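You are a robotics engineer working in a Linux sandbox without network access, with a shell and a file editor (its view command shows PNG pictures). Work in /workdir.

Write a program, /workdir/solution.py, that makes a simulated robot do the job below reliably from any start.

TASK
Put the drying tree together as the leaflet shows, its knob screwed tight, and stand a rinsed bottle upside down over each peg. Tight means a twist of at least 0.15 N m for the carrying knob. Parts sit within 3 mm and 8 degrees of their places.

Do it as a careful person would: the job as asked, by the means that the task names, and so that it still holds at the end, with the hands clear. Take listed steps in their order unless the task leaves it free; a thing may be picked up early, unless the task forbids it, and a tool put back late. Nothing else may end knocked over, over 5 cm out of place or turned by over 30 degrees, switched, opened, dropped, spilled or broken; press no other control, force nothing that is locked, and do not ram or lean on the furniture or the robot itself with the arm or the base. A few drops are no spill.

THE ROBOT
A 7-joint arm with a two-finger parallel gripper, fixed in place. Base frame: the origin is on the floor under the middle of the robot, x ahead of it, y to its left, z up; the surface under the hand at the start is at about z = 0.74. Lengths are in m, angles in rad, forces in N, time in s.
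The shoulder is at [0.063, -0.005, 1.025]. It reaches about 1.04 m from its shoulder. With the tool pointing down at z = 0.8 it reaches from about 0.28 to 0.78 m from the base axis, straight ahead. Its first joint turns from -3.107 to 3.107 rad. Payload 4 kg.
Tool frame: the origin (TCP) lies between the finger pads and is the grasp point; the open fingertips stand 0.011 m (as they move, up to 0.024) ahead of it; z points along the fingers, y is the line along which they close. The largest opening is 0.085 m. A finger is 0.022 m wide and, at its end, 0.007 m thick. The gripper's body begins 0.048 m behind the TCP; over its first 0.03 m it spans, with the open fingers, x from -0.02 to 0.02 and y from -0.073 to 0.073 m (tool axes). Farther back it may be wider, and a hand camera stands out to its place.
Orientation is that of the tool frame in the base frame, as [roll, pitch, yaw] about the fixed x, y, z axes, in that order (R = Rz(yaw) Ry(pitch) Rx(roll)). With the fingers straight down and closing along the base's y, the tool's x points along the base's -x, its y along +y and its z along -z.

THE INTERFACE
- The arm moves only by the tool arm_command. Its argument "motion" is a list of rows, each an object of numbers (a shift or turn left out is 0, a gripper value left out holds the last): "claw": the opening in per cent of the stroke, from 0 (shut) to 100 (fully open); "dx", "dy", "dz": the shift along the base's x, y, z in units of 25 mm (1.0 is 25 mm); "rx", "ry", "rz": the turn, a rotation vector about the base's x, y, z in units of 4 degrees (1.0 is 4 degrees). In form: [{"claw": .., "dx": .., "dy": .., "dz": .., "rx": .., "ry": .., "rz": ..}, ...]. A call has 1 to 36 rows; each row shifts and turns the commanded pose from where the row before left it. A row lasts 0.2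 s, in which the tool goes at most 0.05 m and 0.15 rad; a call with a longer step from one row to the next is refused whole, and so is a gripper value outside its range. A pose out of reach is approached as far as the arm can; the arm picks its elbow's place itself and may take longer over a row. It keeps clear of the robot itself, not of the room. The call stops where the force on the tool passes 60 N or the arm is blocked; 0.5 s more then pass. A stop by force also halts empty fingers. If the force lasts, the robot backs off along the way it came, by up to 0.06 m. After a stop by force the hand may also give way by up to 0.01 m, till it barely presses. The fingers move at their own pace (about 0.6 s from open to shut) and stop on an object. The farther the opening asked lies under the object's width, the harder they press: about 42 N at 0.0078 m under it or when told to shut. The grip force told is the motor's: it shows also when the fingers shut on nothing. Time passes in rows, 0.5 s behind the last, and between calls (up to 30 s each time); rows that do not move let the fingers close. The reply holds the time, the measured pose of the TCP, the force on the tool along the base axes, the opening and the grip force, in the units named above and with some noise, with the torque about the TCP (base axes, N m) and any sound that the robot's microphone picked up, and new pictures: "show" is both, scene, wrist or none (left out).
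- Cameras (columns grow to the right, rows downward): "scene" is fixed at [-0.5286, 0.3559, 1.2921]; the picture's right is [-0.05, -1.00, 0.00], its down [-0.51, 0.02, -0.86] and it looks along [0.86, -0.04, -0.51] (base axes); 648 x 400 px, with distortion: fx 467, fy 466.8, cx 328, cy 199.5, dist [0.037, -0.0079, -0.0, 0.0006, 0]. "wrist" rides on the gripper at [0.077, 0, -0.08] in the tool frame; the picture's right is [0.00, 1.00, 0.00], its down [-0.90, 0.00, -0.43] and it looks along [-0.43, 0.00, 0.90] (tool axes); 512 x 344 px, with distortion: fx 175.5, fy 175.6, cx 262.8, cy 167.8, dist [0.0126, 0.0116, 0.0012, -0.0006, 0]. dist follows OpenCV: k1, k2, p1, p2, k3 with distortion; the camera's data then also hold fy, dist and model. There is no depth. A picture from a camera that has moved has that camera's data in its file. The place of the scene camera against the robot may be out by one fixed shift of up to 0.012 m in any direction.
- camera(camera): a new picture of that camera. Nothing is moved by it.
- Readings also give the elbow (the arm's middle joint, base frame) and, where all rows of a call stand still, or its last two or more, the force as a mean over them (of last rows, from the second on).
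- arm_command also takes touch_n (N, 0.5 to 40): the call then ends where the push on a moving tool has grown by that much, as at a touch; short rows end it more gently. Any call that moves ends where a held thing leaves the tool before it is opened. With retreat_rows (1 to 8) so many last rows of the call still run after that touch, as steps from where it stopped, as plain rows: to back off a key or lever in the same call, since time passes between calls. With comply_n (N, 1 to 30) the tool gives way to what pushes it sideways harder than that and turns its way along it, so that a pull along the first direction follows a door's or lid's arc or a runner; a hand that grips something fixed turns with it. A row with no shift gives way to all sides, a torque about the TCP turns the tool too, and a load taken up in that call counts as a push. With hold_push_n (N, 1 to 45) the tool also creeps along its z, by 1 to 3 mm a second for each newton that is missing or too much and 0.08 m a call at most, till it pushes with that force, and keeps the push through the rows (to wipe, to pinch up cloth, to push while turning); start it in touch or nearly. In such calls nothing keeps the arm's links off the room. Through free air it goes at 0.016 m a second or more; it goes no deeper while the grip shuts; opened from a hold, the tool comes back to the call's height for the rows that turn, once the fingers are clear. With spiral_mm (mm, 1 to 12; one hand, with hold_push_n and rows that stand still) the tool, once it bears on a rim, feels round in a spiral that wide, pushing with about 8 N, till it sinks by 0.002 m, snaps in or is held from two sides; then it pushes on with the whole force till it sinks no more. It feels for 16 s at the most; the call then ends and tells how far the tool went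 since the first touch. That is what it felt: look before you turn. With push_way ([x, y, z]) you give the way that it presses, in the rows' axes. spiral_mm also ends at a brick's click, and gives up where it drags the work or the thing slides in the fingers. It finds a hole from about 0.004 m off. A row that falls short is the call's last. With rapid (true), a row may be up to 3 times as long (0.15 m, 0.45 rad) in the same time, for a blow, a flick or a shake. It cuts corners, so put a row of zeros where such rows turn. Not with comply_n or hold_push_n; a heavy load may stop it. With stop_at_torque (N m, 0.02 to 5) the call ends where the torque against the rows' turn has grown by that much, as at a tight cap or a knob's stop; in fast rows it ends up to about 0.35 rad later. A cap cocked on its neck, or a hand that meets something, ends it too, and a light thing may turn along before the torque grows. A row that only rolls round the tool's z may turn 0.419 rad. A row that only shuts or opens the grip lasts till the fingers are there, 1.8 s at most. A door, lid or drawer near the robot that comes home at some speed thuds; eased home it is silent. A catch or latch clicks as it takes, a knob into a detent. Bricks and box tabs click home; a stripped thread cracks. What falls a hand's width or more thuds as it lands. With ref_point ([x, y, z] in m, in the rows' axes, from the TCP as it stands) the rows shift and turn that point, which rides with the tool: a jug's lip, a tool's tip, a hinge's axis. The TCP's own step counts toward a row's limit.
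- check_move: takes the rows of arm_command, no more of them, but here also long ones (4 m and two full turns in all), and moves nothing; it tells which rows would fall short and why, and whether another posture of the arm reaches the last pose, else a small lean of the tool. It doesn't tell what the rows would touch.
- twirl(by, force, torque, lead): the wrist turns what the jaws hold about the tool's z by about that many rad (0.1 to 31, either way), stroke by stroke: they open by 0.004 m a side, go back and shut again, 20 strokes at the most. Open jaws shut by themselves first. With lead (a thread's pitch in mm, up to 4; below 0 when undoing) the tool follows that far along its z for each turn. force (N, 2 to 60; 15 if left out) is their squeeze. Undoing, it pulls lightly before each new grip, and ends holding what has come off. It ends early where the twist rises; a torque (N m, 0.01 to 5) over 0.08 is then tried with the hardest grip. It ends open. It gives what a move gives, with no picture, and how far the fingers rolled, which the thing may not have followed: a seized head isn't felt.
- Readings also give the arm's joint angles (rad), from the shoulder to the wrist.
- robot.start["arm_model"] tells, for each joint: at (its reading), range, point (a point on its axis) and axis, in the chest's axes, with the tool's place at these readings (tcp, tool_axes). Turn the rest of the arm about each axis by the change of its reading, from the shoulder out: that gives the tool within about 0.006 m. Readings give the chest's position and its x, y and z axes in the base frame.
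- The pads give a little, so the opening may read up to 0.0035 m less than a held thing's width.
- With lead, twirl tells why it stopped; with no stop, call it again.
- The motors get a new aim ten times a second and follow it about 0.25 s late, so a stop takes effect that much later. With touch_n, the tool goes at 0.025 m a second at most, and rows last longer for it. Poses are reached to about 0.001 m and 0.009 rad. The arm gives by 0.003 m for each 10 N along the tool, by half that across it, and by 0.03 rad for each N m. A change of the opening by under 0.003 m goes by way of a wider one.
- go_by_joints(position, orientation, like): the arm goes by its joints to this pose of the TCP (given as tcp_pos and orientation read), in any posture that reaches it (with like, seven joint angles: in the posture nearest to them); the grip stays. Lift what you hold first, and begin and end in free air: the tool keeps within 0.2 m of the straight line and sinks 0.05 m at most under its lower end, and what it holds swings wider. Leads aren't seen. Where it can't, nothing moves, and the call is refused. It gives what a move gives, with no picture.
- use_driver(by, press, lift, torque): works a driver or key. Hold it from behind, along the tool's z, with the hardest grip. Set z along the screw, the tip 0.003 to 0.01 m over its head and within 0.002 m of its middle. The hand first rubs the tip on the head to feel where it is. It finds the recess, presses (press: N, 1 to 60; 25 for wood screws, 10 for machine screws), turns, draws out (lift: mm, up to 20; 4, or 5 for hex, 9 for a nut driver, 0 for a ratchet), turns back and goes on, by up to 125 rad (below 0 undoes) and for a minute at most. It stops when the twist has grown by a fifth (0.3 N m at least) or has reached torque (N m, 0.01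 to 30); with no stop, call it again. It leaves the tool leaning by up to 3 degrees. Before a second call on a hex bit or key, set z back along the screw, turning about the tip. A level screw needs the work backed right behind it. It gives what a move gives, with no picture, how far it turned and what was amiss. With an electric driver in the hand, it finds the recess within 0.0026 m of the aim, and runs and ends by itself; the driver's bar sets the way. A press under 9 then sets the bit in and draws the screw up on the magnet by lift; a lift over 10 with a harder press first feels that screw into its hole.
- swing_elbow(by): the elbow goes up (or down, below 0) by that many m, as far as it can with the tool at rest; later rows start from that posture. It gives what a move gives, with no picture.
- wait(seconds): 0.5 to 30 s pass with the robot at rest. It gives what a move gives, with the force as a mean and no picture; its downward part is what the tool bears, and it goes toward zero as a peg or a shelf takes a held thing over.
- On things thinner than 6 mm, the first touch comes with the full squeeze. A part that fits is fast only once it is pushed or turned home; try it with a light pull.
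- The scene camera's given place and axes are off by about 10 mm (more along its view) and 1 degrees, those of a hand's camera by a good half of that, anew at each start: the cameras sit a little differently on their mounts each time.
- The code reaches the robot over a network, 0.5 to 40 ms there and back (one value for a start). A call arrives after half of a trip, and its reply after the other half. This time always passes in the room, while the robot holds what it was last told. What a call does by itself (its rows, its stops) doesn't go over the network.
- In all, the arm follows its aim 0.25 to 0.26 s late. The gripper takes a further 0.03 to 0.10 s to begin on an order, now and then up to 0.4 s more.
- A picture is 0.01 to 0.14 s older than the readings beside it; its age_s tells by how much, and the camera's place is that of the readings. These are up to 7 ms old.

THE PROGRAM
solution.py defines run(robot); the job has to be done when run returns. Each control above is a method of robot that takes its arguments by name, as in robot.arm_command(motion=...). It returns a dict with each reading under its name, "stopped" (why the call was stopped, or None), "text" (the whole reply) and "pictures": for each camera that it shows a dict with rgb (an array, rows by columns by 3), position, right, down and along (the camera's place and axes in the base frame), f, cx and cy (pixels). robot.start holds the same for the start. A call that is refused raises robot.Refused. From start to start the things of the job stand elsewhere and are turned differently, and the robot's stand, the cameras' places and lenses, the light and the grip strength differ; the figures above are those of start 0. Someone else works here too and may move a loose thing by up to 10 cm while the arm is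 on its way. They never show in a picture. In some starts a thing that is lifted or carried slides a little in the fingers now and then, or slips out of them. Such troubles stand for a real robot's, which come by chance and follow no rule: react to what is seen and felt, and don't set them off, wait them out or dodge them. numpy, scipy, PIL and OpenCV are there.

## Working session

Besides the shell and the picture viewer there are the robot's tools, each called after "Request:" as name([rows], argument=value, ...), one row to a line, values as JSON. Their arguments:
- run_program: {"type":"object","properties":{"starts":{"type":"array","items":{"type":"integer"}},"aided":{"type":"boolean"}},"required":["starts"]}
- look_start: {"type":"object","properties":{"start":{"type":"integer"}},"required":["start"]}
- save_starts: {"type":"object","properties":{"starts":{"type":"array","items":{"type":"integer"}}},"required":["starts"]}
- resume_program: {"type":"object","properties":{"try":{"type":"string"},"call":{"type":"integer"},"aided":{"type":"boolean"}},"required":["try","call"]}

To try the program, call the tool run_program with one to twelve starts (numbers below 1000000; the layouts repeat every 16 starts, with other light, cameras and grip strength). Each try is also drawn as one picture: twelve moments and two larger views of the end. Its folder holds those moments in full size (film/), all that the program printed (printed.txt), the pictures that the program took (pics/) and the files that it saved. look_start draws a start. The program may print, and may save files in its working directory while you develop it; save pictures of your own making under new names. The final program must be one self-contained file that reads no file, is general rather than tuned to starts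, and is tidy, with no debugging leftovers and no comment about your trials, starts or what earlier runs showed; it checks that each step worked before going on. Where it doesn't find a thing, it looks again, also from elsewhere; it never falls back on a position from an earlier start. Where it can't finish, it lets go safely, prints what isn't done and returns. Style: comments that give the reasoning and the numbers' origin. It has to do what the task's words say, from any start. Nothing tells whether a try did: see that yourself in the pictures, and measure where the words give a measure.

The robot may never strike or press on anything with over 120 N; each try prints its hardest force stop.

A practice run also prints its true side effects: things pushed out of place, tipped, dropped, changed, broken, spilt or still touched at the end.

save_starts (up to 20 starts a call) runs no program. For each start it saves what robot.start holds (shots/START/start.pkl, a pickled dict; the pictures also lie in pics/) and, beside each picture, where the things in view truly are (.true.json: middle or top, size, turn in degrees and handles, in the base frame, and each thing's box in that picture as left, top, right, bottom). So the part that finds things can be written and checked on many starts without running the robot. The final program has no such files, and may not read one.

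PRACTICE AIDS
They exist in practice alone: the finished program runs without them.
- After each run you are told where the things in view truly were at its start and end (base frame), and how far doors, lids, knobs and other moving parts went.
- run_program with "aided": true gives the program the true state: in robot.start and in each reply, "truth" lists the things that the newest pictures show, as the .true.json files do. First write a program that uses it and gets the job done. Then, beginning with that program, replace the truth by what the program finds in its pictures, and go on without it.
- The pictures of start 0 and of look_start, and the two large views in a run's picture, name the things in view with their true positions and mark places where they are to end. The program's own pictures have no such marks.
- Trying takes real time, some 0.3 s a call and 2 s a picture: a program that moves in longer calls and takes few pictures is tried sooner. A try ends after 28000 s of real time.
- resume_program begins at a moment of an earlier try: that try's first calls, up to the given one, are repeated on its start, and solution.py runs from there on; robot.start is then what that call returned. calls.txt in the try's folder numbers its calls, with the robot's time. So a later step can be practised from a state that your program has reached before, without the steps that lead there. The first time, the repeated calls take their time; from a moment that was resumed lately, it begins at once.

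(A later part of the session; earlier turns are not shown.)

View /workdir/v/a1.png

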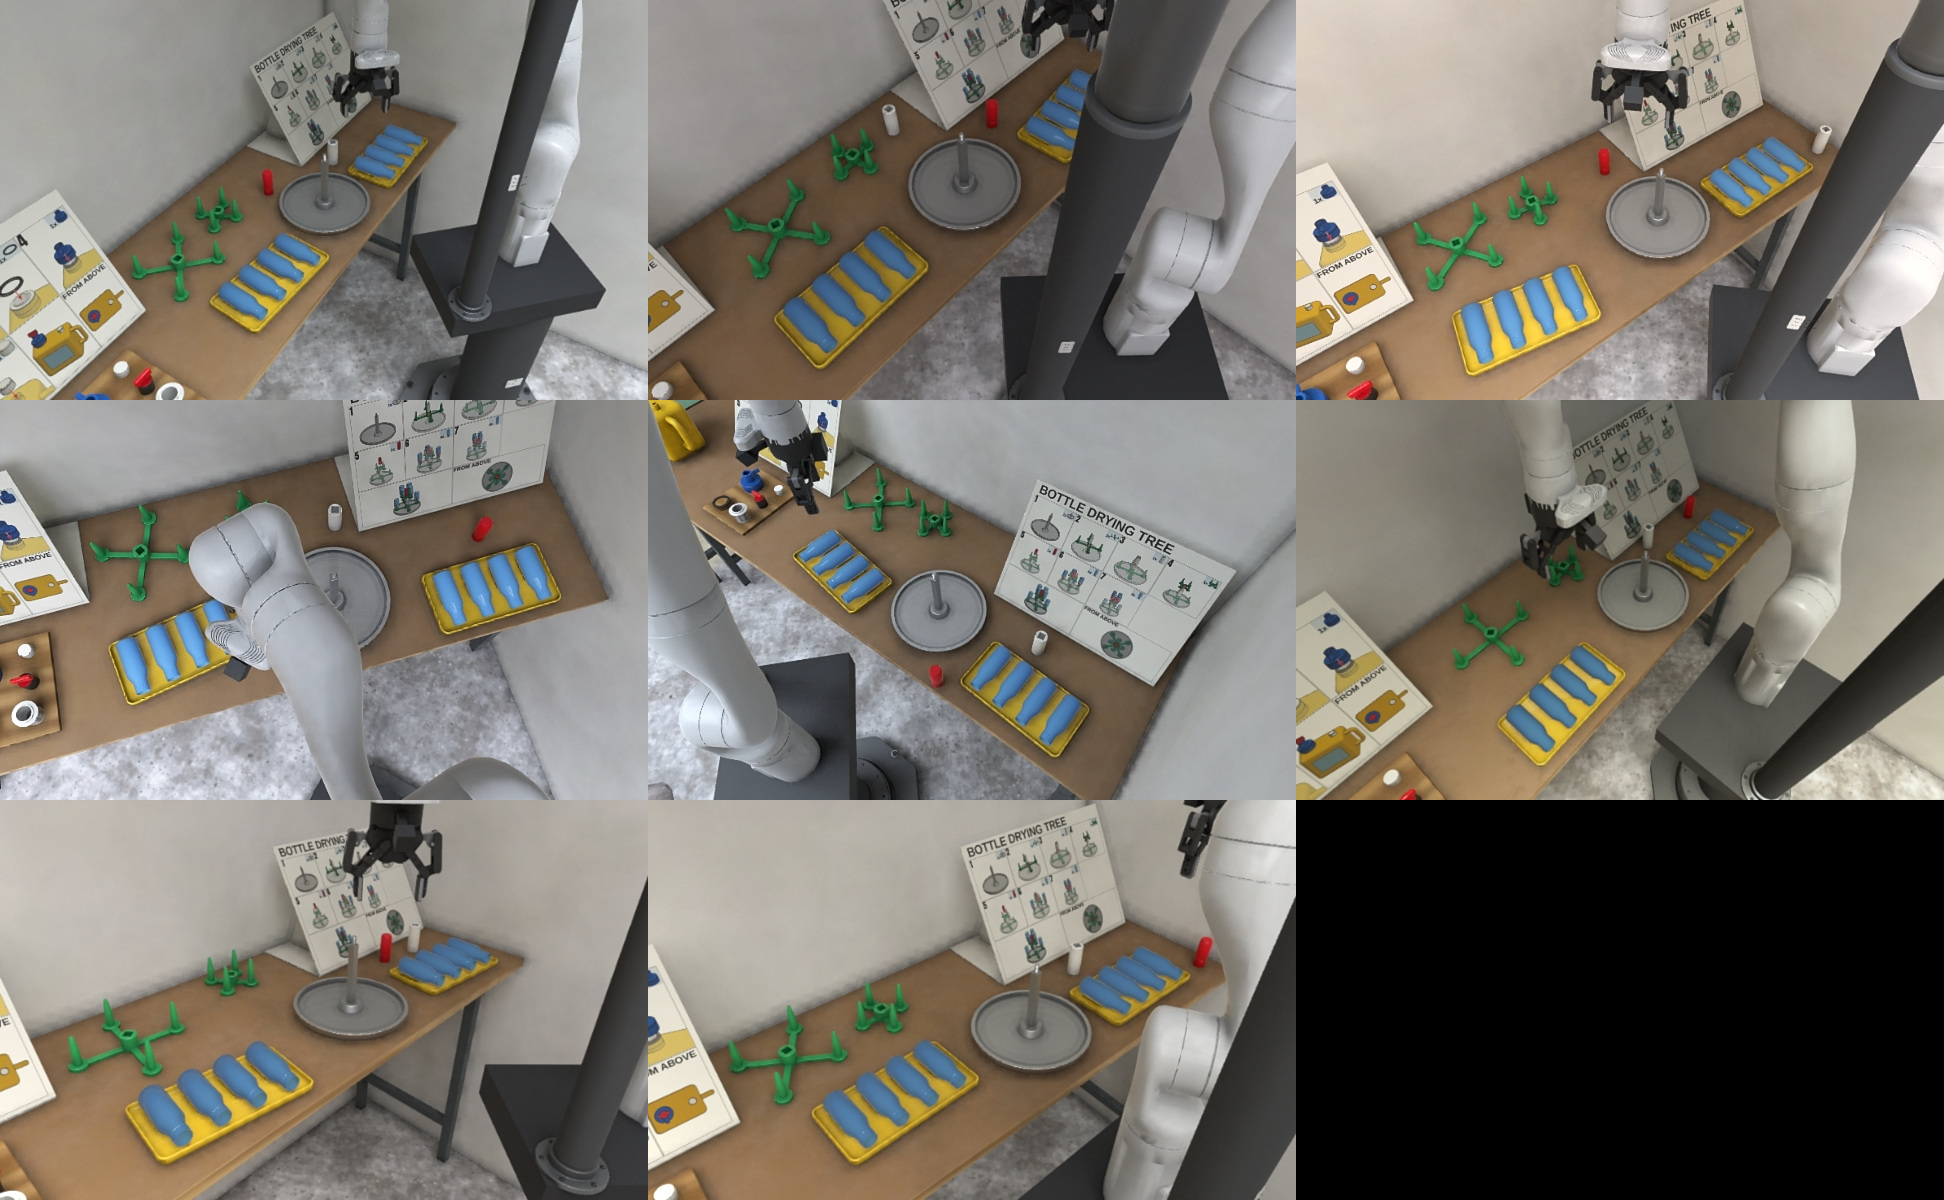

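```bash
cd /workdir; python3 -c "
import json,pickle,math,numpy as np
from scipy.spatial.transform import Rotation as Ro
np.set_printoptions(precision=4,suppress=True)
for s in range(16):
    d=pickle.load(open(f'shots/{s}/start.pkl','rb'))
    w=d['pictures']['wrist']
    R=Ro.from_euler('xyz',d['orientation']).as_matrix()
    print(s,R.T@(w['position']-d['tcp_pos']),R.T@w['along'],R.T@w['right'],w['f'],w['cx'],w['cy'],w['dist'], d['arm_model']['point'][1])
"
cat > solution.py <<'EOF'
import numpy as np, pickle
from scipy.spatial.transform import Rotation as Ro
class A:
    def __init__(s,robot):
        s.r=robot; s.last=robot.start
        s.p=np.array(robot.start['tcp_pos']); s.R=Ro.from_euler('xyz',robot.start['orientation']).as_matrix(); s.claw=100
    def go(s,p,R,show=None,**kw):
        d=np.array(p)-s.p; rv=Ro.from_matrix(R@s.R.T).as_rotvec()
        n=int(max(1,np.ceil(np.linalg.norm(d)/0.04),np.ceil(np.linalg.norm(rv)/0.13)))
        row=dict(claw=s.claw,dx=d[0]/n/.025,dy=d[1]/n/.025,dz=d[2]/n/.025,rx=np.degrees(rv[0])/n/4,ry=np.degrees(rv[1])/n/4,rz=np.degrees(rv[2])/n/4)
        a=dict(motion=[row]*n+[dict(claw=s.claw)],**kw)
        if show:a['show']=show
        s.last=s.r.arm_command(**a); s.p=np.array(p); s.R=R
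        print(np.round(p,4),s.last['tcp_pos'],s.last['orientation'],s.last['stopped'],s.last['wrist_force'])
        return s.last
def Rt(az,tilt=0):
    # az: direction from the camera toward the fingers
    return Ro.from_euler('z',az).as_matrix()@Ro.from_euler('y',-tilt).as_matrix()@np.diag([-1.,1,-1])
def run(robot):
    a=A(robot); T={t['name']:t for t in robot.start['truth']} if isinstance(robot.start['truth'],list) else robot.start['truth']
    print(robot.start['truth'])
    out=[]
    def look(name,p,R):
        r=a.go(p,R,show='wrist'); r['name']=name; out.append(r)
    u=lambda az:np.array([np.cos(az),np.sin(az),0])
    Z=np.array([0,0,1.])
    az=np.radians(45)
    D=np.array([.311,.361,0])
    a.go(D+Z*1.05,Rt(az))
    look('dish',D+Z*.94+u(az)*.077,Rt(az))
    look('dish',D+Z*.93,Rt(az))
    look('dish',D+Z*.93,Rt(az+np.pi/4))
    a.go(D+Z*1.0-u(az)*.05,Rt(az))
    look('dish',D+Z*.86-u(az)*.05,Rt(az,.7))
    a.go(D+Z*1.0-u(az)*.05,Rt(az))
    L=np.array([.203,.646,0]); S=np.array([.437,.526,0])
    a.go(L+Z*1.0,Rt(az))
    look('L',L+Z*.84+u(az)*.077,Rt(az))
    look('L',L+Z*.80,Rt(az))
    look('L',L+Z*.84-u(az)*.05,Rt(az,.7))
    a.go(L+Z*.9,Rt(az))
    a.go(S+Z*.9,Rt(az))
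    look('S',S+Z*.83+u(az)*.06,Rt(az))
    look('S',S+Z*.83,Rt(az))
    B=np.array([.052,.515,0])
    a.go(S+Z*.98,Rt(az)); a.go(B+Z*.98,Rt(az))
    look('B',B+Z*.83+u(az)*.077,Rt(az))
    look('B',B+Z*.82-u(az)*.03,Rt(az,.8))
    a.go(B+Z*1.0,Rt(az))
    F=np.array([.669,.308,0])
    a.go(F+Z*1.0-u(az)*.2,Rt(az))
    w=u(az+np.pi/2)
    for k in (.1,0,-.1):
      look('F',F+Z*.97-u(az)*.04+w*k,Rt(az,.5))
      look('F',F+Z*.88-u(az)*.09+w*k,Rt(az,.4))
    a.go(F+Z*1.0-u(az)*.2,Rt(az))
    K=np.array([.527,.267,0]); V=np.array([.593,.169,0])
    look('K',K+Z*.84-u(az)*.01,Rt(az,.2))
    look('V',V+Z*.84,Rt(az,0))
    a.go(V+Z*1.0-u(az)*.1,Rt(az))
    pickle.dump(out,open('looks.pkl','wb'))
EOF
```

```text
0 [ 0.0769 -0.0001 -0.08  ] [-0.4299 -0.0001  0.9029] [0.0001 1.     0.0001] 175.5 262.8 167.8 [ 0.0126  0.0116  0.0012 -0.0006  0.    ] [0.0628, -0.0046, 0.0]
1 [ 0.0771  0.0003 -0.0797] [-0.4303 -0.0014  0.9027] [-0.0017  1.      0.0007] 175.5 262.8 167.8 [ 0.0126  0.0116  0.0012 -0.0006  0.    ] [0.0646, -0.0029, 0.0]
2 [ 0.077  -0.0005 -0.0798] [-0.429  -0.0004  0.9034] [-0.0022  1.     -0.0005] 175.5 262.8 167.8 [ 0.0126  0.0116  0.0012 -0.0006  0.    ] [0.0643, 0.0032, 0.0]
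3 [ 0.077   0.0004 -0.0795] [-0.4314  0.0006  0.9021] [ 0.0005  1.     -0.0004] 175.5 262.8 167.8 [ 0.0126  0.0116  0.0012 -0.0006  0.    ] [0.0639, -0.0037, 0.0]
4 [ 0.0767 -0.0006 -0.0795] [-0.4296 -0.0001  0.9031] [0.0009 1.     0.0005] 175.5 262.8 167.8 [ 0.0126  0.0116  0.0012 -0.0006  0.    ] [0.0653, -0.0006, 0.0]
5 [ 0.0771  0.0004 -0.0798] [-0.431   0.0001  0.9023] [-0.0013  1.     -0.0006] 175.5 262.8 167.8 [ 0.0126  0.0116  0.0012 -0.0006  0.    ] [0.064, -0.0036, 0.0]
6 [ 0.0769 -0.0001 -0.0798] [-0.4305 -0.0006  0.9026] [-0.0015  1.      0.    ] 175.5 262.8 167.8 [ 0.0126  0.0116  0.0012 -0.0006  0.    ] [0.062, -0.005, 0.0]
7 [ 0.0772  0.0006 -0.0798] [-0.4308 -0.0002  0.9024] [0.0002 1.     0.0003] 175.5 262.8 167.8 [ 0.0126  0.0116  0.0012 -0.0006  0.    ] [0.0654, 0.0002, 0.0]
8 [ 0.0775  0.     -0.0798] [-0.4302  0.0003  0.9027] [-0.0006  1.     -0.0007] 175.5 262.8 167.8 [ 0.0126  0.0116  0.0012 -0.0006  0.    ] [0.0637, -0.0039, 0.0]
9 [ 0.0771  0.0002 -0.0795] [-0.4291 -0.0006  0.9033] [-0.0016  1.     -0.0002] 175.5 262.8 167.8 [ 0.0126  0.0116  0.0012 -0.0006  0.    ] [0.0579, -0.0049, 0.0]
10 [ 0.0767 -0.0008 -0.0794] [-0.4302  0.0014  0.9028] [ 0.0005  1.     -0.0014] 175.5 262.8 167.8 [ 0.0126  0.0116  0.0012 -0.0006  0.    ] [0.0647, -0.0027, 0.0]
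11 [ 0.0765 -0.0004 -0.0796] [-0.4302 -0.0011  0.9028] [-0.0003  1.      0.0011] 175.5 262.8 167.8 [ 0.0126  0.0116  0.0012 -0.0006  0.    ] [0.0646, -0.0028, 0.0]
12 [ 0.077   0.0003 -0.0798] [-0.4291  0.0012  0.9033] [ 0.0021  1.     -0.0003] 175.5 262.8 167.8 [ 0.0126  0.0116  0.0012 -0.0006  0.    ] [0.0652, -0.0012, 0.0]
13 [ 0.0764 -0.     -0.0797] [-0.4299 -0.0009  0.9029] [0.0007 1.     0.0013] 175.5 262.8 167.8 [ 0.0126  0.0116  0.0012 -0.0006  0.    ] [0.0598, -0.0054, 0.0]
14 [ 0.0759 -0.0008 -0.0776] [-0.4292 -0.0001  0.9032] [-0.0002  1.     -0.0001] 175.5 262.8 167.8 [ 0.0126  0.0116  0.0012 -0.0006  0.    ] [0.0649, -0.0021, 0.0]
15 [ 0.077  -0.0003 -0.0795] [-0.4313  0.0006  0.9022] [ 0.0008  1.     -0.0002] 175.5 262.8 167.8 [ 0.0126  0.0116  0.0012 -0.0006  0.    ] [0.0553, -0.0027, 0.0]
```

Request:
run_program(starts=[0], aided=true)

```text
start 0: the program ran to its end; ended at 61 s after 31 calls; force stops 0; side effects: none; picture: runs/002_start0/film.png
truly, at the start (base frame, m): drip dish middle [0.311, 0.361, 0.821], turned -45.0 degrees; large peg star middle [0.203, 0.646, 0.771], turned -65.0 degrees; spacer sleeve middle [0.593, 0.169, 0.775], turned 123.0 degrees; small peg star middle [0.437, 0.526, 0.771], turned -61.0 degrees; rinsed bottle middle [-0.031, 0.601, 0.764], turned -46.0 degrees; rinsed bottle middle [0.011, 0.558, 0.764], turned -46.0 degrees; rinsed bottle middle [0.052, 0.515, 0.764], turned -46.0 degrees; rinsed bottle middle [0.094, 0.472, 0.764], turned -46.0 degrees; rinsed bottle middle [0.408, 0.157, 0.764], turned -36.0 degrees; rinsed bottle middle [0.457, 0.122, 0.764], turned -36.0 degrees; rinsed bottle middle [0.505, 0.086, 0.764], turned -36.0 degrees; rinsed bottle middle [0.553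, 0.05, 0.764], turned -36.0 degrees; carrying knob middle [0.527, 0.267, 0.774], turned -148.0 degrees; drying tree leaflet middle [0.669, 0.308, 0.873], turned -45.0 degrees; bottle tray middle [0.481, 0.104, 0.747], turned -36.0 degrees
truly, at the end (base frame, m): drip dish middle [0.311, 0.361, 0.821], turned -45.0 degrees; large peg star middle [0.203, 0.646, 0.771], turned -65.0 degrees; spacer sleeve middle [0.593, 0.169, 0.775], turned 123.0 degrees; small peg star middle [0.437, 0.526, 0.771], turned -61.0 degrees; rinsed bottle middle [-0.031, 0.601, 0.764], turned -46.0 degrees; rinsed bottle middle [0.011, 0.558, 0.764], turned -46.0 degrees; rinsed bottle middle [0.052, 0.515, 0.764], turned -46.0 degrees; rinsed bottle middle [0.094, 0.472, 0.764], turned -46.0 degrees; rinsed bottle middle [0.408, 0.157, 0.764], turned -36.0 degrees; rinsed bottle middle [0.457, 0.122, 0.764], turned -36.0 degrees; rinsed bottle middle [0.505, 0.086, 0.764], turned -36.0 degrees; rinsed bottle middle [0.553, 0.05, 0.764], turned -36.0 degrees; carrying knob middle [0.527, 0.267, 0.774], turned -148.0 degrees; bottle tray middle [0.481, 0.104, 0.747], turned -36.0 degrees; drying tree leaflet middle [0.669, 0.308, 0.873], turned -45.0 degrees
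, 0.7]
[0.2756 0.3256 1.    ] [0.2742, 0.325, 1.0001] [-3.14, 0.003, -2.36] None [0.2, 0.3, -0.6]
[0.2756 0.3256 0.86  ] [0.2747, 0.3249, 0.8747] [3.141, 0.63, -2.358] None [-0.3, -0.4, 0.5]
[0.2756 0.3256 1.    ] [0.2758, 0.326, 1.0155] [3.136, -0.072, -2.352] None [0.4, -0.4, -0.2]
[0.203 0.646 1.   ] [0.2067, 0.6355, 1.0132] [3.138, -0.073, -2.353] None [-0.5, 0.5, -0.3]
[0.2574 0.7004 0.84  ] [0.2394, 0.6646, 0.9172] [3.138, -0.071, -2.353] None [-0.2, 0.2, -0.5]
[0.203 0.646 0.8  ] [0.1839, 0.6104, 0.8787] [3.14, -0.067, -2.354] None [0.0, -0.4, 0.2]
[0.1676 0.6106 0.84  ] [0.1481, 0.5748, 0.9178] [3.138, 0.632, -2.361] None [-0.6, -0.3, 1.0]
[0.203 0.646 0.9  ] [0.1836, 0.6111, 0.978] [3.138, -0.068, -2.358] None [-0.7, 0.3, 0.2]
[0.437 0.526 0.9  ] [0.4175, 0.4915, 0.9798] [3.138, -0.068, -2.36] None [0.0, -0.5, 0.7]
[0.4794 0.5684 0.83  ] [0.4596, 0.5338, 0.9079] [3.14, -0.066, -2.36] None [-0.7, -0.5, -0.3]
[0.437 0.526 0.83 ] [0.4188, 0.4902, 0.9097] [3.14, -0.066, -2.36] None [0.0, 0.1, 0.6]
[0.437 0.526 0.98 ] [0.4153, 0.4906, 1.0586] [3.138, -0.067, -2.358] None [0.1, 0.3, 0.2]
[0.052 0.515 0.98 ] [0.0306, 0.4787, 1.0581] [3.14, -0.067, -2.358] None [-0.4, 0.5, -0.4]
[0.1064 0.5694 0.83  ] [0.0862, 0.5328, 0.9089] [3.14, -0.068, -2.36] None [-0.6, 0.8, 0.5]
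[0.0308 0.4938 0.82  ] [0.01, 0.4598, 0.8985] [3.138, 0.733, -2.358] None [0.0, 0.1, -0.2]
[0.052 0.515 1.   ] [0.0317, 0.479, 1.0795] [3.135, -0.068, -2.354] None [0.2, -0.1, -0.4]
[0.5276 0.1666 1.    ] [0.5078, 0.1303, 1.0791] [3.135, -0.068, -2.354] None [-0.2, -0.1, 1.0]
[0.57   0.3504 0.97  ] [0.5513, 0.3155, 1.0499] [3.138, 0.429, -2.358] None [-0.2, -0.1, -0.6]
[0.5346 0.3151 0.88  ] [0.5161, 0.2777, 0.9594] [3.142, 0.331, -2.356] None [-0.1, 0.4, -0.9]
[0.6407 0.2797 0.97  ] [0.6203, 0.2446, 1.0503] [3.136, 0.429, -2.355] None [-0.1, 0.8, 0.2]
[0.6054 0.2444 0.88  ] [0.5844, 0.2089, 0.9601] [3.14, 0.33, -2.354] None [0.3, -0.2, 0.6]
[0.7114 0.209  0.97  ] [0.6919, 0.1729, 1.0473] [3.133, 0.433, -2.356] None [-0.2, -0.9, 0.8]
[0.6761 0.1736 0.88  ] [0.6562, 0.1396, 0.9604] [3.138, 0.333, -2.356] None [-0.4, 0.7, -0.2]
[0.5276 0.1666 1.    ] [0.5074, 0.1312, 1.0792] [3.14, -0.066, -2.356] None [-1.3, 0.1, -0.4]
[0.5199 0.2599 0.84  ] [0.4994, 0.2258, 0.917] [-3.142, 0.133, -2.355] None [0.0, -0.6, 0.2]
[0.593 0.169 0.84 ] [0.5746, 0.1329, 0.9173] [3.134, -0.07, -2.359] None [0.0, 0.9, -0.7]
[0.5223 0.0983 1.    ] [0.5026, 0.063, 1.0797] [3.136, -0.068, -2.359] None [0.6, -0.7, -0.5]
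```

```bash
cd /workdir; ls runs/002_start0 runs/002_start0/pics | head -40; head -c 600 runs/002_start0/calls.txt; sed -n 2,8p runs/002_start0/printed.txt | cut -c1-200; python3 -c "
import pickle
o=pickle.load(open('runs/002_start0/looks.pkl','rb'))
for i in (3,4): print(o[i]['text'])
"
```

```text
runs/002_start0:
calls.txt
film
film.png
looks.pkl
pics
printed.txt
solution.py

runs/002_start0/pics:
000_scene.json
000_scene.png
000_wrist.json
000_wrist.png
002_wrist.json
002_wrist.png
003_wrist.json
003_wrist.png
004_wrist.json
004_wrist.png
007_wrist.json
007_wrist.png
011_wrist.json
011_wrist.png
012_wrist.json
012_wrist.png
014_wrist.json
014_wrist.png
018_wrist.json
018_wrist.png
019_wrist.json
019_wrist.png
023_wrist.json
023_wrist.png
024_wrist.json
024_wrist.png
028_wrist.json
028_wrist.png
030_wrist.json
030_wrist.png
1 2.2 s arm_command
2 3.7 s arm_command
3 4.9 s arm_command
4 7.0 s arm_command
5 9.2 s arm_command
6 11.8 s arm_command
7 14.9 s arm_command
8 17.8 s arm_command
9 19.1 s arm_command
10 21.2 s arm_command
11 23.1 s arm_command
12 25.2 s arm_command
13 27.5 s arm_command
14 29.0 s arm_command
15 30.2 s arm_command
16 31.8 s arm_command
17 34.7 s arm_command
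18 36.5 s arm_command
19 39.1 s arm_command
20 41.4 s arm_command
21 45.3 s arm_command
22 47.0 s arm_command
23 48.4 s arm_command
24 50.0 s arm_command
25 51.3 s arm_command
26 53.1 s arm_command
27 54.5 s arm_command
28 56.2 s arm_comman[0.311 0.361 1.05 ] [0.3106, 0.3624, 1.0498] [-3.138, -0.004, -2.357] None [0.1, 0.8, 0.0]
[0.3654 0.4154 0.94  ] [0.3646, 0.4146, 0.9408] [-3.138, -0.004, -2.358] None [-0.8, 0.2, -0.1]
[0.311 0.361 0.93 ] [0.3102, 0.3604, 0.9311] [-3.138, -0.002, -2.358] None [-0.3, -0.3, -0.2]
[0.311 0.361 0.93 ] [0.3107, 0.3613, 0.9305] [3.141, 0.0, -1.574] None [-0.1, 0.1, 0.7]
[0.2756 0.3256 1.    ] [0.2742, 0.325, 1.0001] [-3.14, 0.003, -2.36] None [0.2, 0.3, -0.6]
[0.2756 0.3256 0.86  ] [0.2747, 0.3249, 0.8747] [3.141, 0.63, -2.358] None [-0.3, -0.4, 0.5]
[0.2756 0.3256 1.    ] [0.2758, 0.326, 1.0155] [3.136, -0.072, -2.352] None [0.4, -0.4, -0.2]
clock: 11.8
tcp_pos: [0.2747, 0.3249, 0.8747]
orientation: [3.141, 0.63, -2.358]
wrist_force: [-0.3, -0.4, 0.5]
wrist_torque: [0.02, 0.05, -0.01]
gripper_width: 0.0851
grasp_force: 0.2
joint angles: [0.419, 0.497, -0.972, 2.529, 2.016, 0.726, 0.81]
elbow: [0.2413, 0.071, 1.3962]
out of reach, approached as far as the arm can: row 6 (row 6: joint 4 at its end (1 is at the shoulder); short by 0.015 m and 0.07 rad)
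joints allow a turn about the tool's z of: [4.014, -2.269]
chest position: [-0.0001, 0.0001, 1.0249]
chest axes: [[1.0, 0.0, 0.0], [0.0, 1.0, 0.0], [0.0, 0.0, 1.0]]
clock: 19.1
tcp_pos: [0.2394, 0.6646, 0.9172]
orientation: [3.138, -0.071, -2.353]
wrist_force: [-0.2, 0.2, -0.5]
wrist_torque: [-0.02, 0.0, 0.0]
gripper_width: 0.0851
grasp_force: 0.0
joint angles: [1.288, 1.3, -0.78, 0.019, 0.735, 1.888, 2.616]
elbow: [0.1807, 0.3842, 1.1412]
out of reach, approached as far as the arm can: row 4 (row 4: joint 4 at its end (1 is at the shoulder); short by 0.035 m and 0.0 rad)
joints allow a turn about the tool's z of: [5.585, -0.349]
chest position: [-0.0001, 0.0001, 1.0249]
chest axes: [[1.0, 0.0, 0.0], [0.0, 1.0, 0.0], [0.0, 0.0, 1.0]]
```

```bash
cd /workdir; cat > mont.py <<'EOF'
import sys,pickle,numpy as np,cv2
def mont(ims,path,cols=3,scale=1.0):
    ims=[cv2.resize(i,None,fx=scale,fy=scale,interpolation=cv2.INTER_CUBIC) if scale!=1 else i for i in ims]
    h=max(i.shape[0] for i in ims); w=max(i.shape[1] for i in ims)
    rows=(len(ims)+cols-1)//cols
    M=np.zeros((rows*h,cols*w,3),np.uint8)
    for k,i in enumerate(ims): M[(k//cols)*h:(k//cols)*h+i.shape[0],(k%cols)*w:(k%cols)*w+i.shape[1]]=i
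    cv2.imwrite(path,M[:,:,::-1])
EOF
python3 -c "
from mont import *
o=pickle.load(open('runs/002_start0/looks.pkl','rb'))
ims=[x['pictures']['wrist']['rgb'] for x in o]
mont(ims[:4],'v/m1.png',2,1.7)
mont([i[::-1,::-1] for i in ims[11:17]],'v/m2.png',3,1.25)
"
```

```text
(no output)
```

View /workdir/v/m1.png

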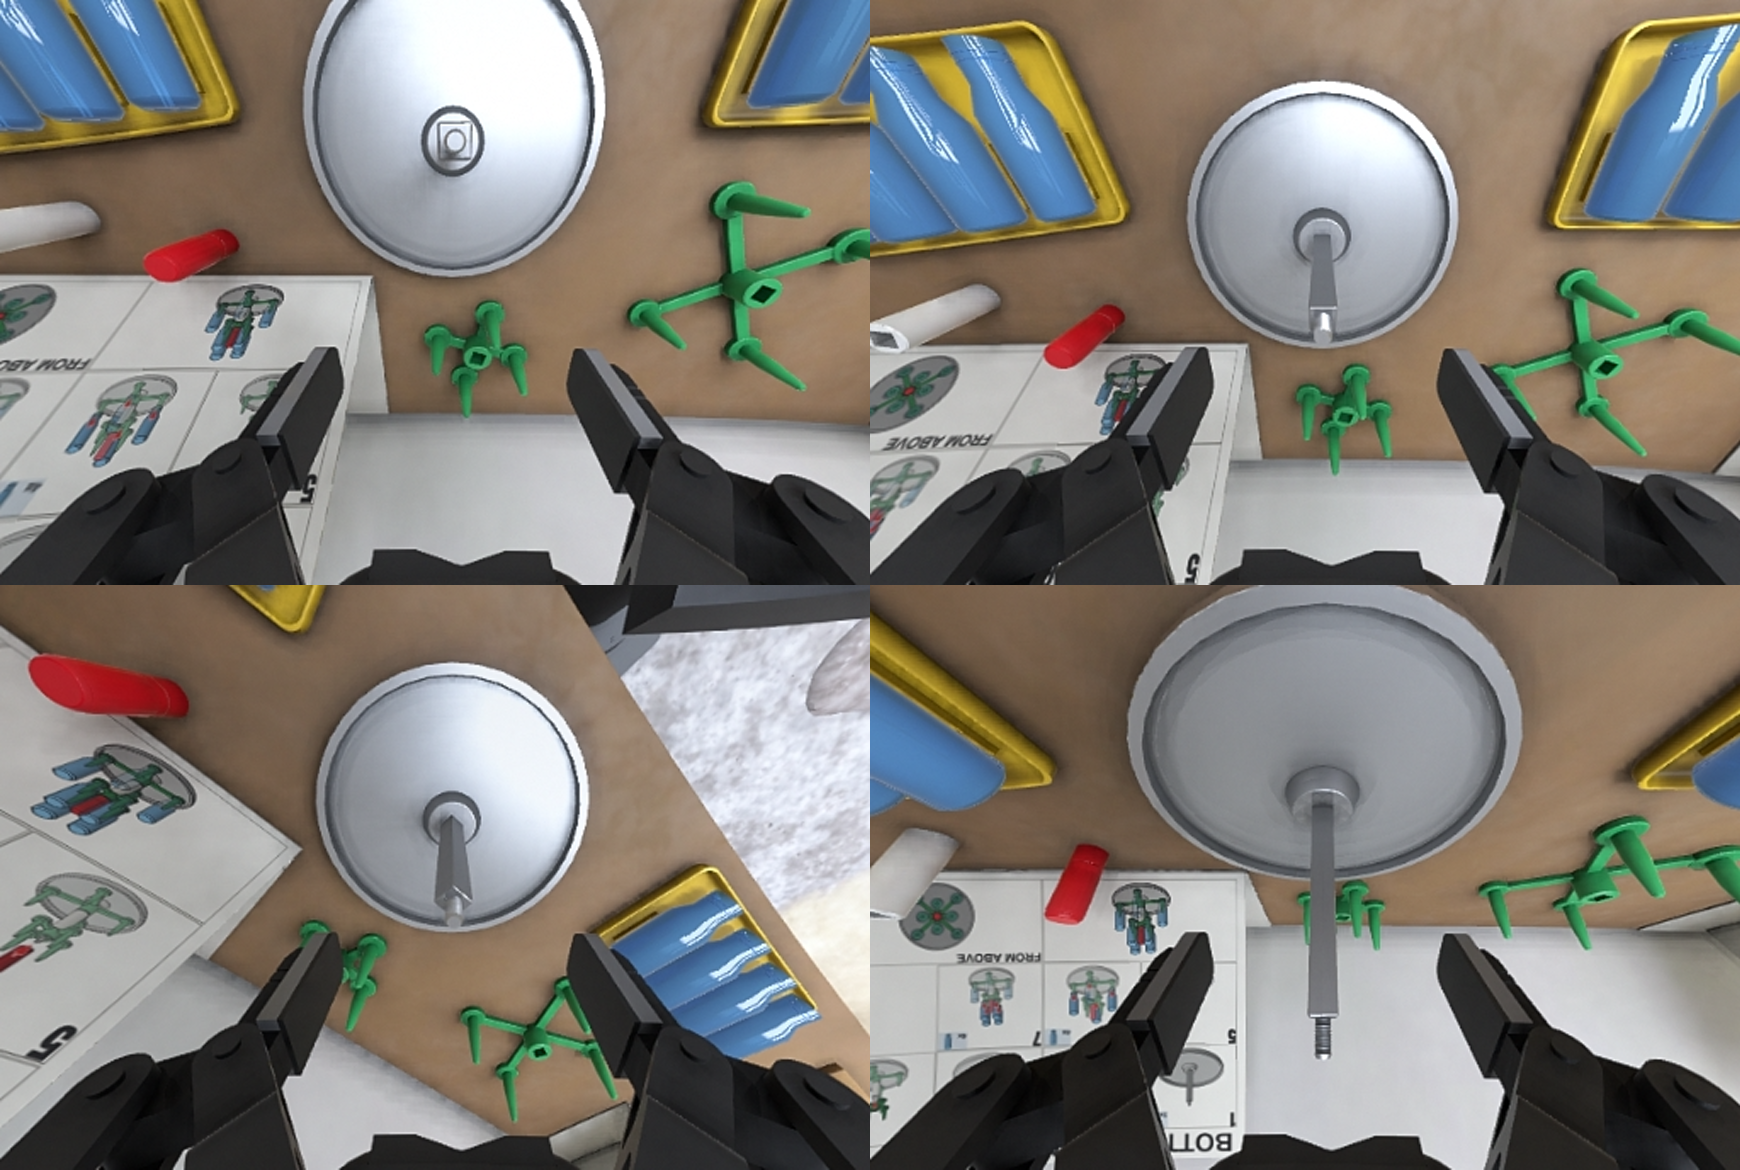

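View /workdir/v/m2.png

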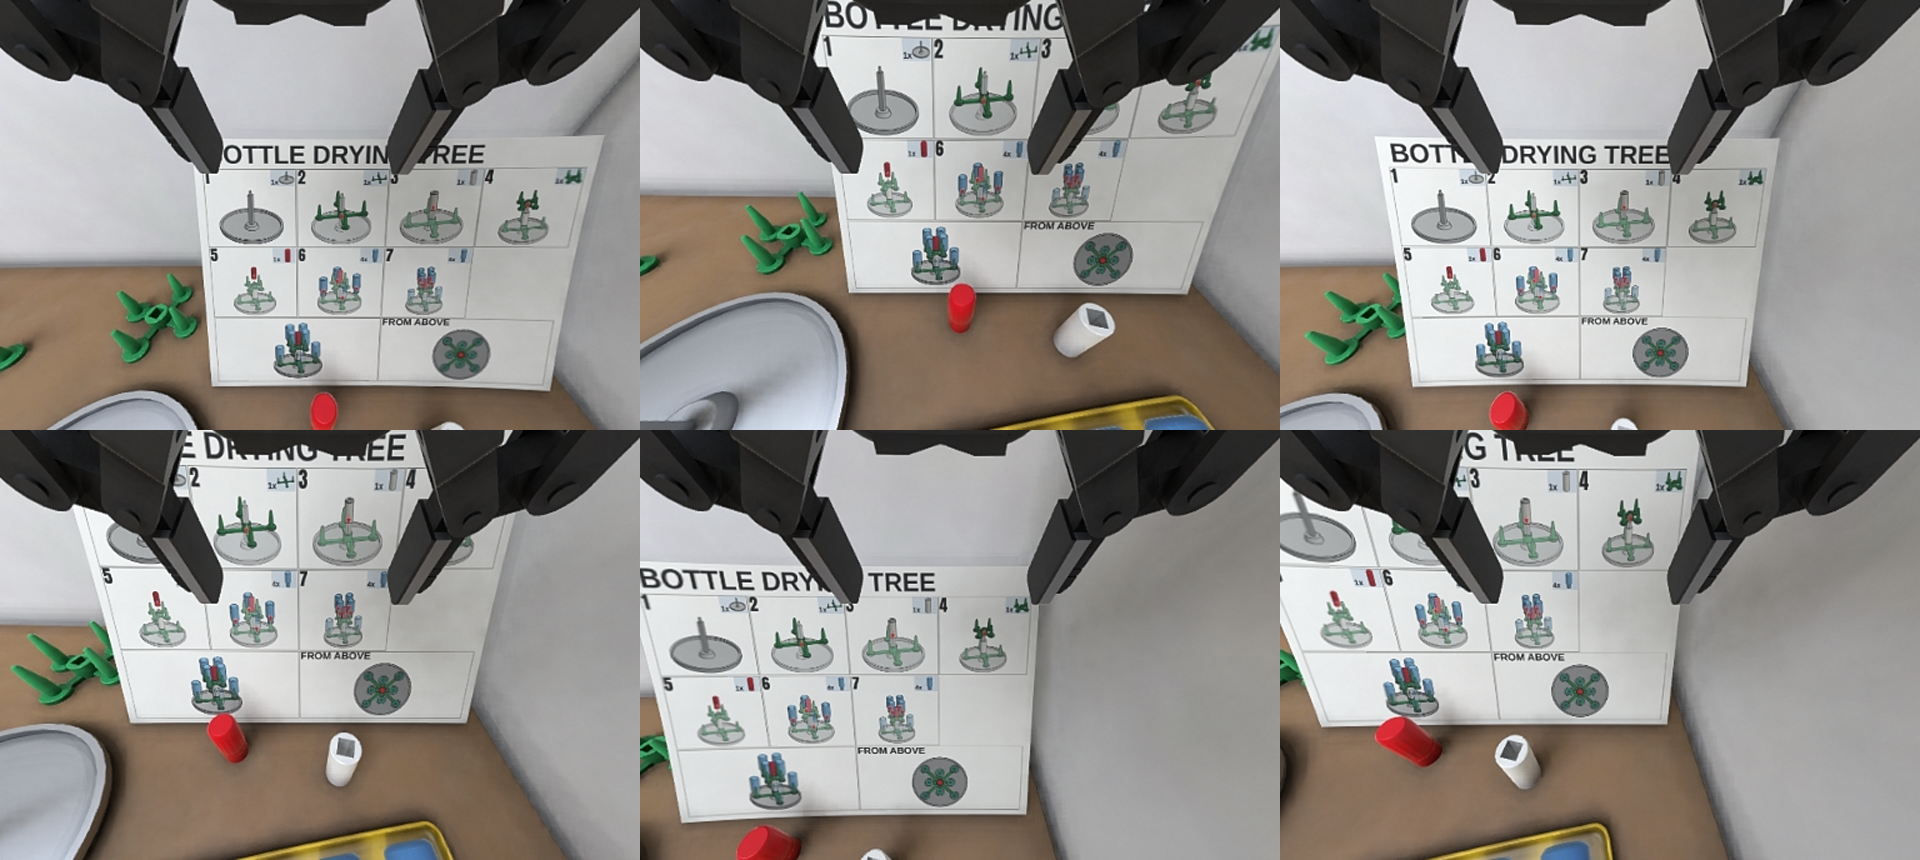

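```bash
cd /workdir; cat > xlib.py <<'EOF'
import numpy as np, pickle
from scipy.spatial.transform import Rotation as Ro
Z=np.array([0,0,1.])
u=lambda az:np.array([np.cos(az),np.sin(az),0])
rad=np.radians
def Rt(az,tilt=0,roll=0):
    # az: direction of the tool's x (camera side); tilt>0: fingers point toward az
    return Ro.from_euler('z',az).as_matrix()@Ro.from_euler('x',roll).as_matrix()@Ro.from_euler('y',-tilt).as_matrix()@np.diag([1.,-1,-1])
class A:
    def __init__(s,robot):
        s.r=robot; s.take(robot.start); s.claw=100; s.out=[]
    def take(s,r):
        s.last=r; s.p=np.array(r['tcp_pos']); s.R=Ro.from_euler('xyz',r['orientation']).as_matrix()
    def rows(s,p,R,step=.04):
        d=np.array(p)-s.p; rv=Ro.from_matrix(R@s.R.T).as_rotvec()
        n=int(max(1,np.ceil(np.linalg.norm(d)/step),np.ceil(np.linalg.norm(rv)/0.13)))
        return [dict(claw=s.claw,dx=d[0]/n/.025,dy=d[1]/n/.025,dz=d[2]/n/.025,rx=np.degrees(rv[0])/n/4,ry=np.degrees(rv[1])/n/4,rz=np.degrees(rv[2])/n/4)]*n
    def go(s,p,R=None,show=None,step=.04,**kw):
        if R is None: R=s.R
        a=dict(motion=s.rows(p,R,step)+[dict(claw=s.claw)]*2,**kw)
        if show:a['show']=show
        s.take(s.r.arm_command(**a)); r=s.last
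        print(np.round(1000*(s.p-p),1),np.round(Ro.from_matrix(s.R@R.T).as_rotvec(),3),r['stopped'],r['wrist_force'],r['joint angles'],r['gripper_width'],[l for l in r['text'].split('\n') if 'reach' in l or 'sound' in l])
        return r
    def look(s,name,p,R=None,show='wrist'):
        r=s.go(p,R,show=show); r['name']=name; s.out.append(r); return r
    def camlook(s,name,target,R,dist):
        cam=np.array([.077,0,-.08]); al=np.array([-.43,0,.903])
        return s.look(name,np.array(target)-R@(cam+al*dist),R)
    def save(s): pickle.dump(s.out,open('looks.pkl','wb'))
EOF
cat xlib.py > solution.py; cat >> solution.py <<'EOF'
def run(robot):
    a=A(robot)
    az=rad(45)
    D=np.array([.311,.361,.74]); L=np.array([.203,.646,.74]); S=np.array([.437,.526,.74]); B=np.array([.094,.472,.74])
    K=np.array([.527,.267,.74]); V=np.array([.593,.169,.74])
    r=robot.check_move(motion=[dict(dx=-4,dz=-2),dict(rz=-20),dict(dx=20)]); print({k:v for k,v in r.items() if k!='pictures'})
    a.go(D+Z*.3,Rt(rad(150)))
    for k in (150,100,45,-10,-60):
        a.camlook('D',D+Z*.14,Rt(rad(k)),.135)
    a.go(D+Z*.3,Rt(az))
    a.go(S+Z*.2,Rt(az))
    for k in (-60,0,60,120,170):
        a.camlook('S',S+Z*.02,Rt(rad(k)),.16)
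    a.go(S+Z*.2,Rt(rad(120)))
    a.go(L+Z*.2,Rt(rad(120)))
    for k in (170,110,60,0,-40):
        a.camlook('L',L+Z*.02,Rt(rad(k)),.16)
    a.look('L',L+Z*.045,Rt(rad(-20)))
    a.go(L+Z*.15,Rt(rad(-20)))
    a.go(L+Z*.15-u(az)*.1,Rt(az))
    a.look('L',L+Z*.10-u(az)*.08,Rt(az,.9))
    a.go(B+Z*.15,Rt(az))
    a.look('B',B+Z*.07-u(az)*.03,Rt(az))
    a.look('B',B+Z*.08,Rt(az+rad(90)))
    a.go(B+Z*.3,Rt(az))
    a.go(K+Z*.3-u(az)*.1,Rt(az))
    a.go(K+Z*.15-u(az)*.03,Rt(az-rad(90)))
    a.look('K',K+Z*.07,Rt(az-rad(90)))
    a.go(K+Z*.12,Rt(az-rad(90)))
    a.go(V+Z*.12,Rt(az-rad(90)))
    a.look('V',V+Z*.07,Rt(az-rad(90)))
    a.look('V',V+Z*.075-u(az-rad(90))*.05,Rt(az-rad(90)))
    a.go(V+Z*.2-u(az)*.1,Rt(az))
    for c in (100,50,30,10):
        a.claw=c; a.look('G',a.p,a.R,'both')
    a.save()
EOF
```

```text
(no output)
```

Request:
run_program(starts=[0])

```text
start 0: the program ran to its end; ended at 96 s after 41 calls; force stops 0; side effects: none; picture: runs/003_start0/film.png
truly, at the start (base frame, m): drip dish middle [0.311, 0.361, 0.821], turned -45.0 degrees; large peg star middle [0.203, 0.646, 0.771], turned -65.0 degrees; spacer sleeve middle [0.593, 0.169, 0.775], turned 123.0 degrees; small peg star middle [0.437, 0.526, 0.771], turned -61.0 degrees; rinsed bottle middle [-0.031, 0.601, 0.764], turned -46.0 degrees; rinsed bottle middle [0.011, 0.558, 0.764], turned -46.0 degrees; rinsed bottle middle [0.052, 0.515, 0.764], turned -46.0 degrees; rinsed bottle middle [0.094, 0.472, 0.764], turned -46.0 degrees; rinsed bottle middle [0.408, 0.157, 0.764], turned -36.0 degrees; rinsed bottle middle [0.457, 0.122, 0.764], turned -36.0 degrees; rinsed bottle middle [0.505, 0.086, 0.764], turned -36.0 degrees; rinsed bottle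 middle [0.553, 0.05, 0.764], turned -36.0 degrees; carrying knob middle [0.527, 0.267, 0.774], turned -148.0 degrees; drying tree leaflet middle [0.669, 0.308, 0.873], turned -45.0 degrees; bottle tray middle [0.481, 0.104, 0.747], turned -36.0 degrees
truly, at the end (base frame, m): drip dish middle [0.311, 0.361, 0.821], turned -45.0 degrees; large peg star middle [0.203, 0.646, 0.771], turned -65.0 degrees; spacer sleeve middle [0.593, 0.169, 0.775], turned 123.0 degrees; small peg star middle [0.437, 0.526, 0.771], turned -61.0 degrees; rinsed bottle middle [-0.031, 0.601, 0.764], turned -46.0 degrees; rinsed bottle middle [0.011, 0.558, 0.764], turned -46.0 degrees; rinsed bottle middle [0.052, 0.515, 0.764], turned -46.0 degrees; rinsed bottle middle [0.094, 0.472, 0.764], turned -46.0 degrees; rinsed bottle middle [0.408, 0.157, 0.764], turned -36.0 degrees; rinsed bottle middle [0.457, 0.122, 0.764], turned -36.0 degrees; rinsed bottle middle [0.505, 0.086, 0.764], turned -36.0 degrees; rinsed bottle middle [0.553, 0.05, 0.764], turned -36.0 degrees; carrying knob middle [0.527, 0.267, 0.774], turned -148.0 degrees; bottle tray middle [0.481, 0.104, 0.747], turned -36.0 degrees; drying tree leaflet middle [0.669, 0.308, 0.873], turned -45.0 degrees
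2] None [-0.5, -0.1, 0.7] [1.552, 1.1, 0.571, 0.824, -0.518, 1.335, -1.827] 0.0851 []
[ 0.4 -0.9 -0.7] [ 0.006 -0.002 -0.005] None [0.0, -1.2, -0.7] [1.532, 1.108, 0.49, 0.922, -0.469, 1.196, -1.473] 0.0851 []
[0.1 1.  3.9] [-0.003 -0.002  0.003] None [0.6, 0.3, -0.2] [1.511, 1.014, 0.501, 0.75, -0.419, 1.449, -1.522] 0.0851 []
[ 0.4 -0.3 -2.8] [ 0.003 -0.    -0.001] None [0.4, -0.5, -0.5] [1.583, 0.775, 0.276, 1.236, -0.209, 1.155, -0.515] 0.0851 []
[-0.6  0.7  0.3] [-0.004  0.002 -0.003] None [-0.1, 0.1, 0.1] [2.388, 1.028, 0.981, 1.951, -0.016, -0.026, -1.133] 0.0851 []
[-1.  -0.8 -0.4] [0.006 0.003 0.004] None [-0.8, 0.7, 0.5] [2.061, 0.677, 0.913, 1.684, -0.602, 1.079, -0.173] 0.0851 []
[ 1.2 -1.3  0.8] [-0.005 -0.005 -0.005] None [1.1, -0.7, 0.4] [2.068, 0.766, 0.826, 1.834, -0.717, 0.876, -0.112] 0.0851 []
[-0.8  1.3 -1. ] [-0.004  0.001  0.004] None [-0.4, 0.5, -0.5] [1.763, 0.686, 0.41, 1.73, -0.358, 0.805, 1.176] 0.0851 []
[ 0.1 -0.6 -0.1] [-0.003  0.    -0.001] None [-0.1, 0.4, 0.2] [1.677, 0.405, 0.278, 1.375, -0.11, 1.379, -0.616] 0.0851 []
[-0.8 -2.3  0.7] [-0.003  0.    -0.001] None [0.1, -0.5, 0.2] [0.827, 0.346, 0.531, 1.492, -0.175, 1.353, 0.501] 0.0851 []
[ 1.4  3.9 -1.5] [-0.007 -0.006  0.   ] None [0.6, -0.6, -0.1] [0.986, 0.73, 0.819, 1.534, -0.56, 1.122, -0.834] 0.0851 []
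[-0.8 -1.   0.6] [0.005 0.    0.001] None [0.3, 0.4, 0.1] [0.92, 0.874, 0.726, 1.513, -0.651, 1.005, -0.799] 0.0851 []
[ 0.6 -0.4  0.8] [-0.003 -0.002  0.   ] None [-0.2, -0.4, -0.7] [0.948, 0.815, 0.785, 1.459, -0.606, 1.119, -0.84] 0.0851 []
[-0.9  0.1 -1.7] [ 0.002  0.005 -0.002] None [-0.2, 0.0, -0.1] [0.695, 0.85, 0.75, 1.372, -0.599, 1.155, -0.66] 0.0851 []
[ 1.4 -0.1 -0.5] [ 0.001 -0.001 -0.002] None [0.6, 0.4, 0.1] [0.689, 0.92, 0.731, 1.414, -0.656, 1.056, -0.616] 0.0851 []
[-0.4  0.6  0.6] [ 0.001 -0.001 -0.002] None [0.0, -0.7, -0.9] [0.798, 0.871, 0.735, 1.504, -0.648, 1.018, -0.681] 0.0851 []
[ 0.2 -0.3  0.8] [ 0.002 -0.005 -0.001] None [-0.3, -0.3, 0.5] [0.499, 0.496, 0.443, 1.593, -0.234, 1.1, 0.789] 0.0851 []
[ 0.   0.2 -0.2] [-0.001  0.001  0.   ] None [0.2, -0.3, 0.4] [0.499, 0.497, 0.443, 1.593, -0.234, 1.1, 0.787] 0.0851 []
[-0.1  0.1  0. ] [ 0.    -0.     0.007] None [-0.2, -1.1, -0.4] [0.497, 0.497, 0.442, 1.593, -0.232, 1.1, 0.792] 0.0428 []
[0. 0. 0.] [0. 0. 0.] None [0.5, 0.0, 0.3] [0.497, 0.497, 0.442, 1.593, -0.232, 1.1, 0.792] 0.0251 []
[0. 0. 0.] [0. 0. 0.] None [0.0, 0.5, -0.6] [0.497, 0.497, 0.442, 1.593, -0.232, 1.1, 0.792] 0.0083 []
```

```bash
cd /workdir; head -22 runs/003_start0/printed.txt | cut -c1-900; python3 -c "
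from mont import *
o=pickle.load(open('runs/003_start0/looks.pkl','rb'))
print([(i,x['name']) for i,x in enumerate(o)])
ims=[x['pictures']['wrist']['rgb'] for x in o]
mont([ims[i][30:300,100:420] for i in (6,12,15,16,17,18,19,20,21)],'v/m1.png',3,2)
mont([ims[i] for i in (22,23,24,25)],'v/m2.png',2,1)
"
```

```text
{'stopped': None, 'text': 'would fall short: row 3 (row 3: joint 4 at its end (1 is at the shoulder); short by 0.148 m and 0.0 rad; no clear posture reaches the last pose from here)', 'would fall short': 'row 3 (row 3: joint 4 at its end (1 is at the shoulder); short by 0.148 m and 0.0 rad; no clear posture reaches the last pose from here)'}
[0.6 0.5 0.3] [-0.     0.     0.001] None [0.1, 0.8, 0.0] [0.85, 0.333, -0.155, 1.477, 0.052, 1.337, 1.611] 0.0851 []
[-1.2 -1.8  0.2] [-0.001  0.001  0.001] None [-0.8, 0.2, -0.2] [0.826, 0.443, -0.129, 1.717, 0.066, 0.986, 1.641] 0.0851 []
[ 1.   1.  -0.1] [ 0.001 -0.004 -0.   ] None [0.0, -0.4, 0.0] [0.97, 0.412, 0.056, 1.766, -0.024, 0.962, 0.84] 0.0851 []
[-0.3 -0.3 -0.5] [ 0.001  0.001 -0.001] None [0.5, -0.6, 0.0] [1.178, 0.403, 0.29, 1.794, -0.138, 0.963, -0.047] 0.0851 []
[0.7 0.  0.7] [ 0.002 -0.     0.004] None [0.3, 0.4, -0.1] [1.37, 0.449, 0.529, 1.761, -0.265, 1.0, -0.913] 0.0851 []
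[ 0.3 -0.  -0.2] [-0.001 -0.002 -0.002] None [1.1, 0.5, -0.4] [1.504, 0.527, 0.754, 1.716, -0.403, 1.059, -1.665] 0.0851 []
[-0.4 -0.1  0.8] [-0.004 -0.004  0.002] None [-0.7, -0.1, 0.6] [1.223, 0.33, 0.363, 1.492, -0.113, 1.344, -0.065] 0.0851 []
[ 0.5  1.9 -0.2] [-0.003  0.    -0.   ] None [-1.3, -0.1, 0.6] [1.056, 0.93, 0.33, 0.744, -0.262, 1.497, -0.049] 0.0851 []
[-0.1 -2.1 -1.3] [ 0.001 -0.002 -0.005] None [-0.5, 0.5, 0.4] [1.204, 1.061, 0.653, 0.958, -0.588, 1.278, -1.71] 0.0851 []
[ 0.  -1.5  0.2] [-0.002  0.    -0.002] None [0.3, -0.2, -0.2] [1.136, 1.011, 0.445, 0.991, -0.4, 1.216, -0.742] 0.0851 []
[ 0.5 -0.2  0.5] [0.001 0.001 0.006] None [0.5, 0.0, 0.0] [1.037, 0.984, 0.223, 1.0, -0.204, 1.176, 0.222] 0.0851 []
[ 0.4 -0.1  0. ] [-0.001 -0.002 -0.002] None [0.2, -0.1, -0.5] [0.925, 0.998, -0.023, 0.962, 0.021, 1.183, 1.147] 0.0851 []
[ 0.   0.5 -0.6] [ 0.     0.006 -0.   ] None [-0.8, 0.7, -0.3] [0.859, 1.03, -0.201, 0.913, 0.178, 1.215, 1.941] 0.0851 []
[-1.1 -0.9 -0.2] [-0.008 -0.    -0.   ] None [-0.6, 0.8, 0.7] [0.937, 0.922, -0.037, 0.747, 0.035, 1.478, 1.133] 0.0851 []
[1.6 1.8 1.6] [ 0.    -0.001  0.001] None [0.7, -0.5, -0.2] [1.344, 0.979, -0.016, 0.62, 0.014, 1.541, 0.74] 0.0851 []
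[-1.5 -0.6 -2.1] [ 0.    -0.     0.003] None [0.4, -0.8, -0.6] [1.274, 1.058, -0.188, 0.853, 0.175, 1.243, 1.546] 0.0851 []
[ 0.1 -0.2  0.4] [ 0.004  0.003 -0.004] None [0.1, 0.0, -1.1] [1.356, 1.021, 0.035, 0.908, -0.035, 1.211, 0.592] 0.0851 []
[-0.9 -0.9 -0.1] [-0.    -0.004  0.004] None [-0.6, 0.4, 0.2] [1.447, 1.021, 0.234, 0.92, -0.208, 1.218, -0.201] 0.0851 []
[0.7 0.4 0.2] [ 0.004  0.006 -0.002] None [-0.5, -0.3, 1.3] [1.511, 1.056, 0.422, 0.878, -0.389, 1.269, -1.175] 0.0851 []
[-0.1  0.6  0.2] [-0.006  0.003  0.002] None [-0.5, -0.1, 0.7] [1.552, 1.1, 0.571, 0.824, -0.518, 1.335, -1.827] 0.0851 []
[ 0.4 -0.9 -0.7] [ 0.006 -0.002 -0.005] None [0.0, -1.2, -0.7] [1.532, 1.108, 0.49, 0.922, -0.469, 1.196, -1.473] 0.0851 []
[(0, 'D'), (1, 'D'), (2, 'D'), (3, 'D'), (4, 'D'), (5, 'S'), (6, 'S'), (7, 'S'), (8, 'S'), (9, 'S'), (10, 'L'), (11, 'L'), (12, 'L'), (13, 'L'), (14, 'L'), (15, 'L'), (16, 'L'), (17, 'B'), (18, 'B'), (19, 'K'), (20, 'V'), (21, 'V'), (22, 'G'), (23, 'G'), (24, 'G'), (25, 'G')]
```

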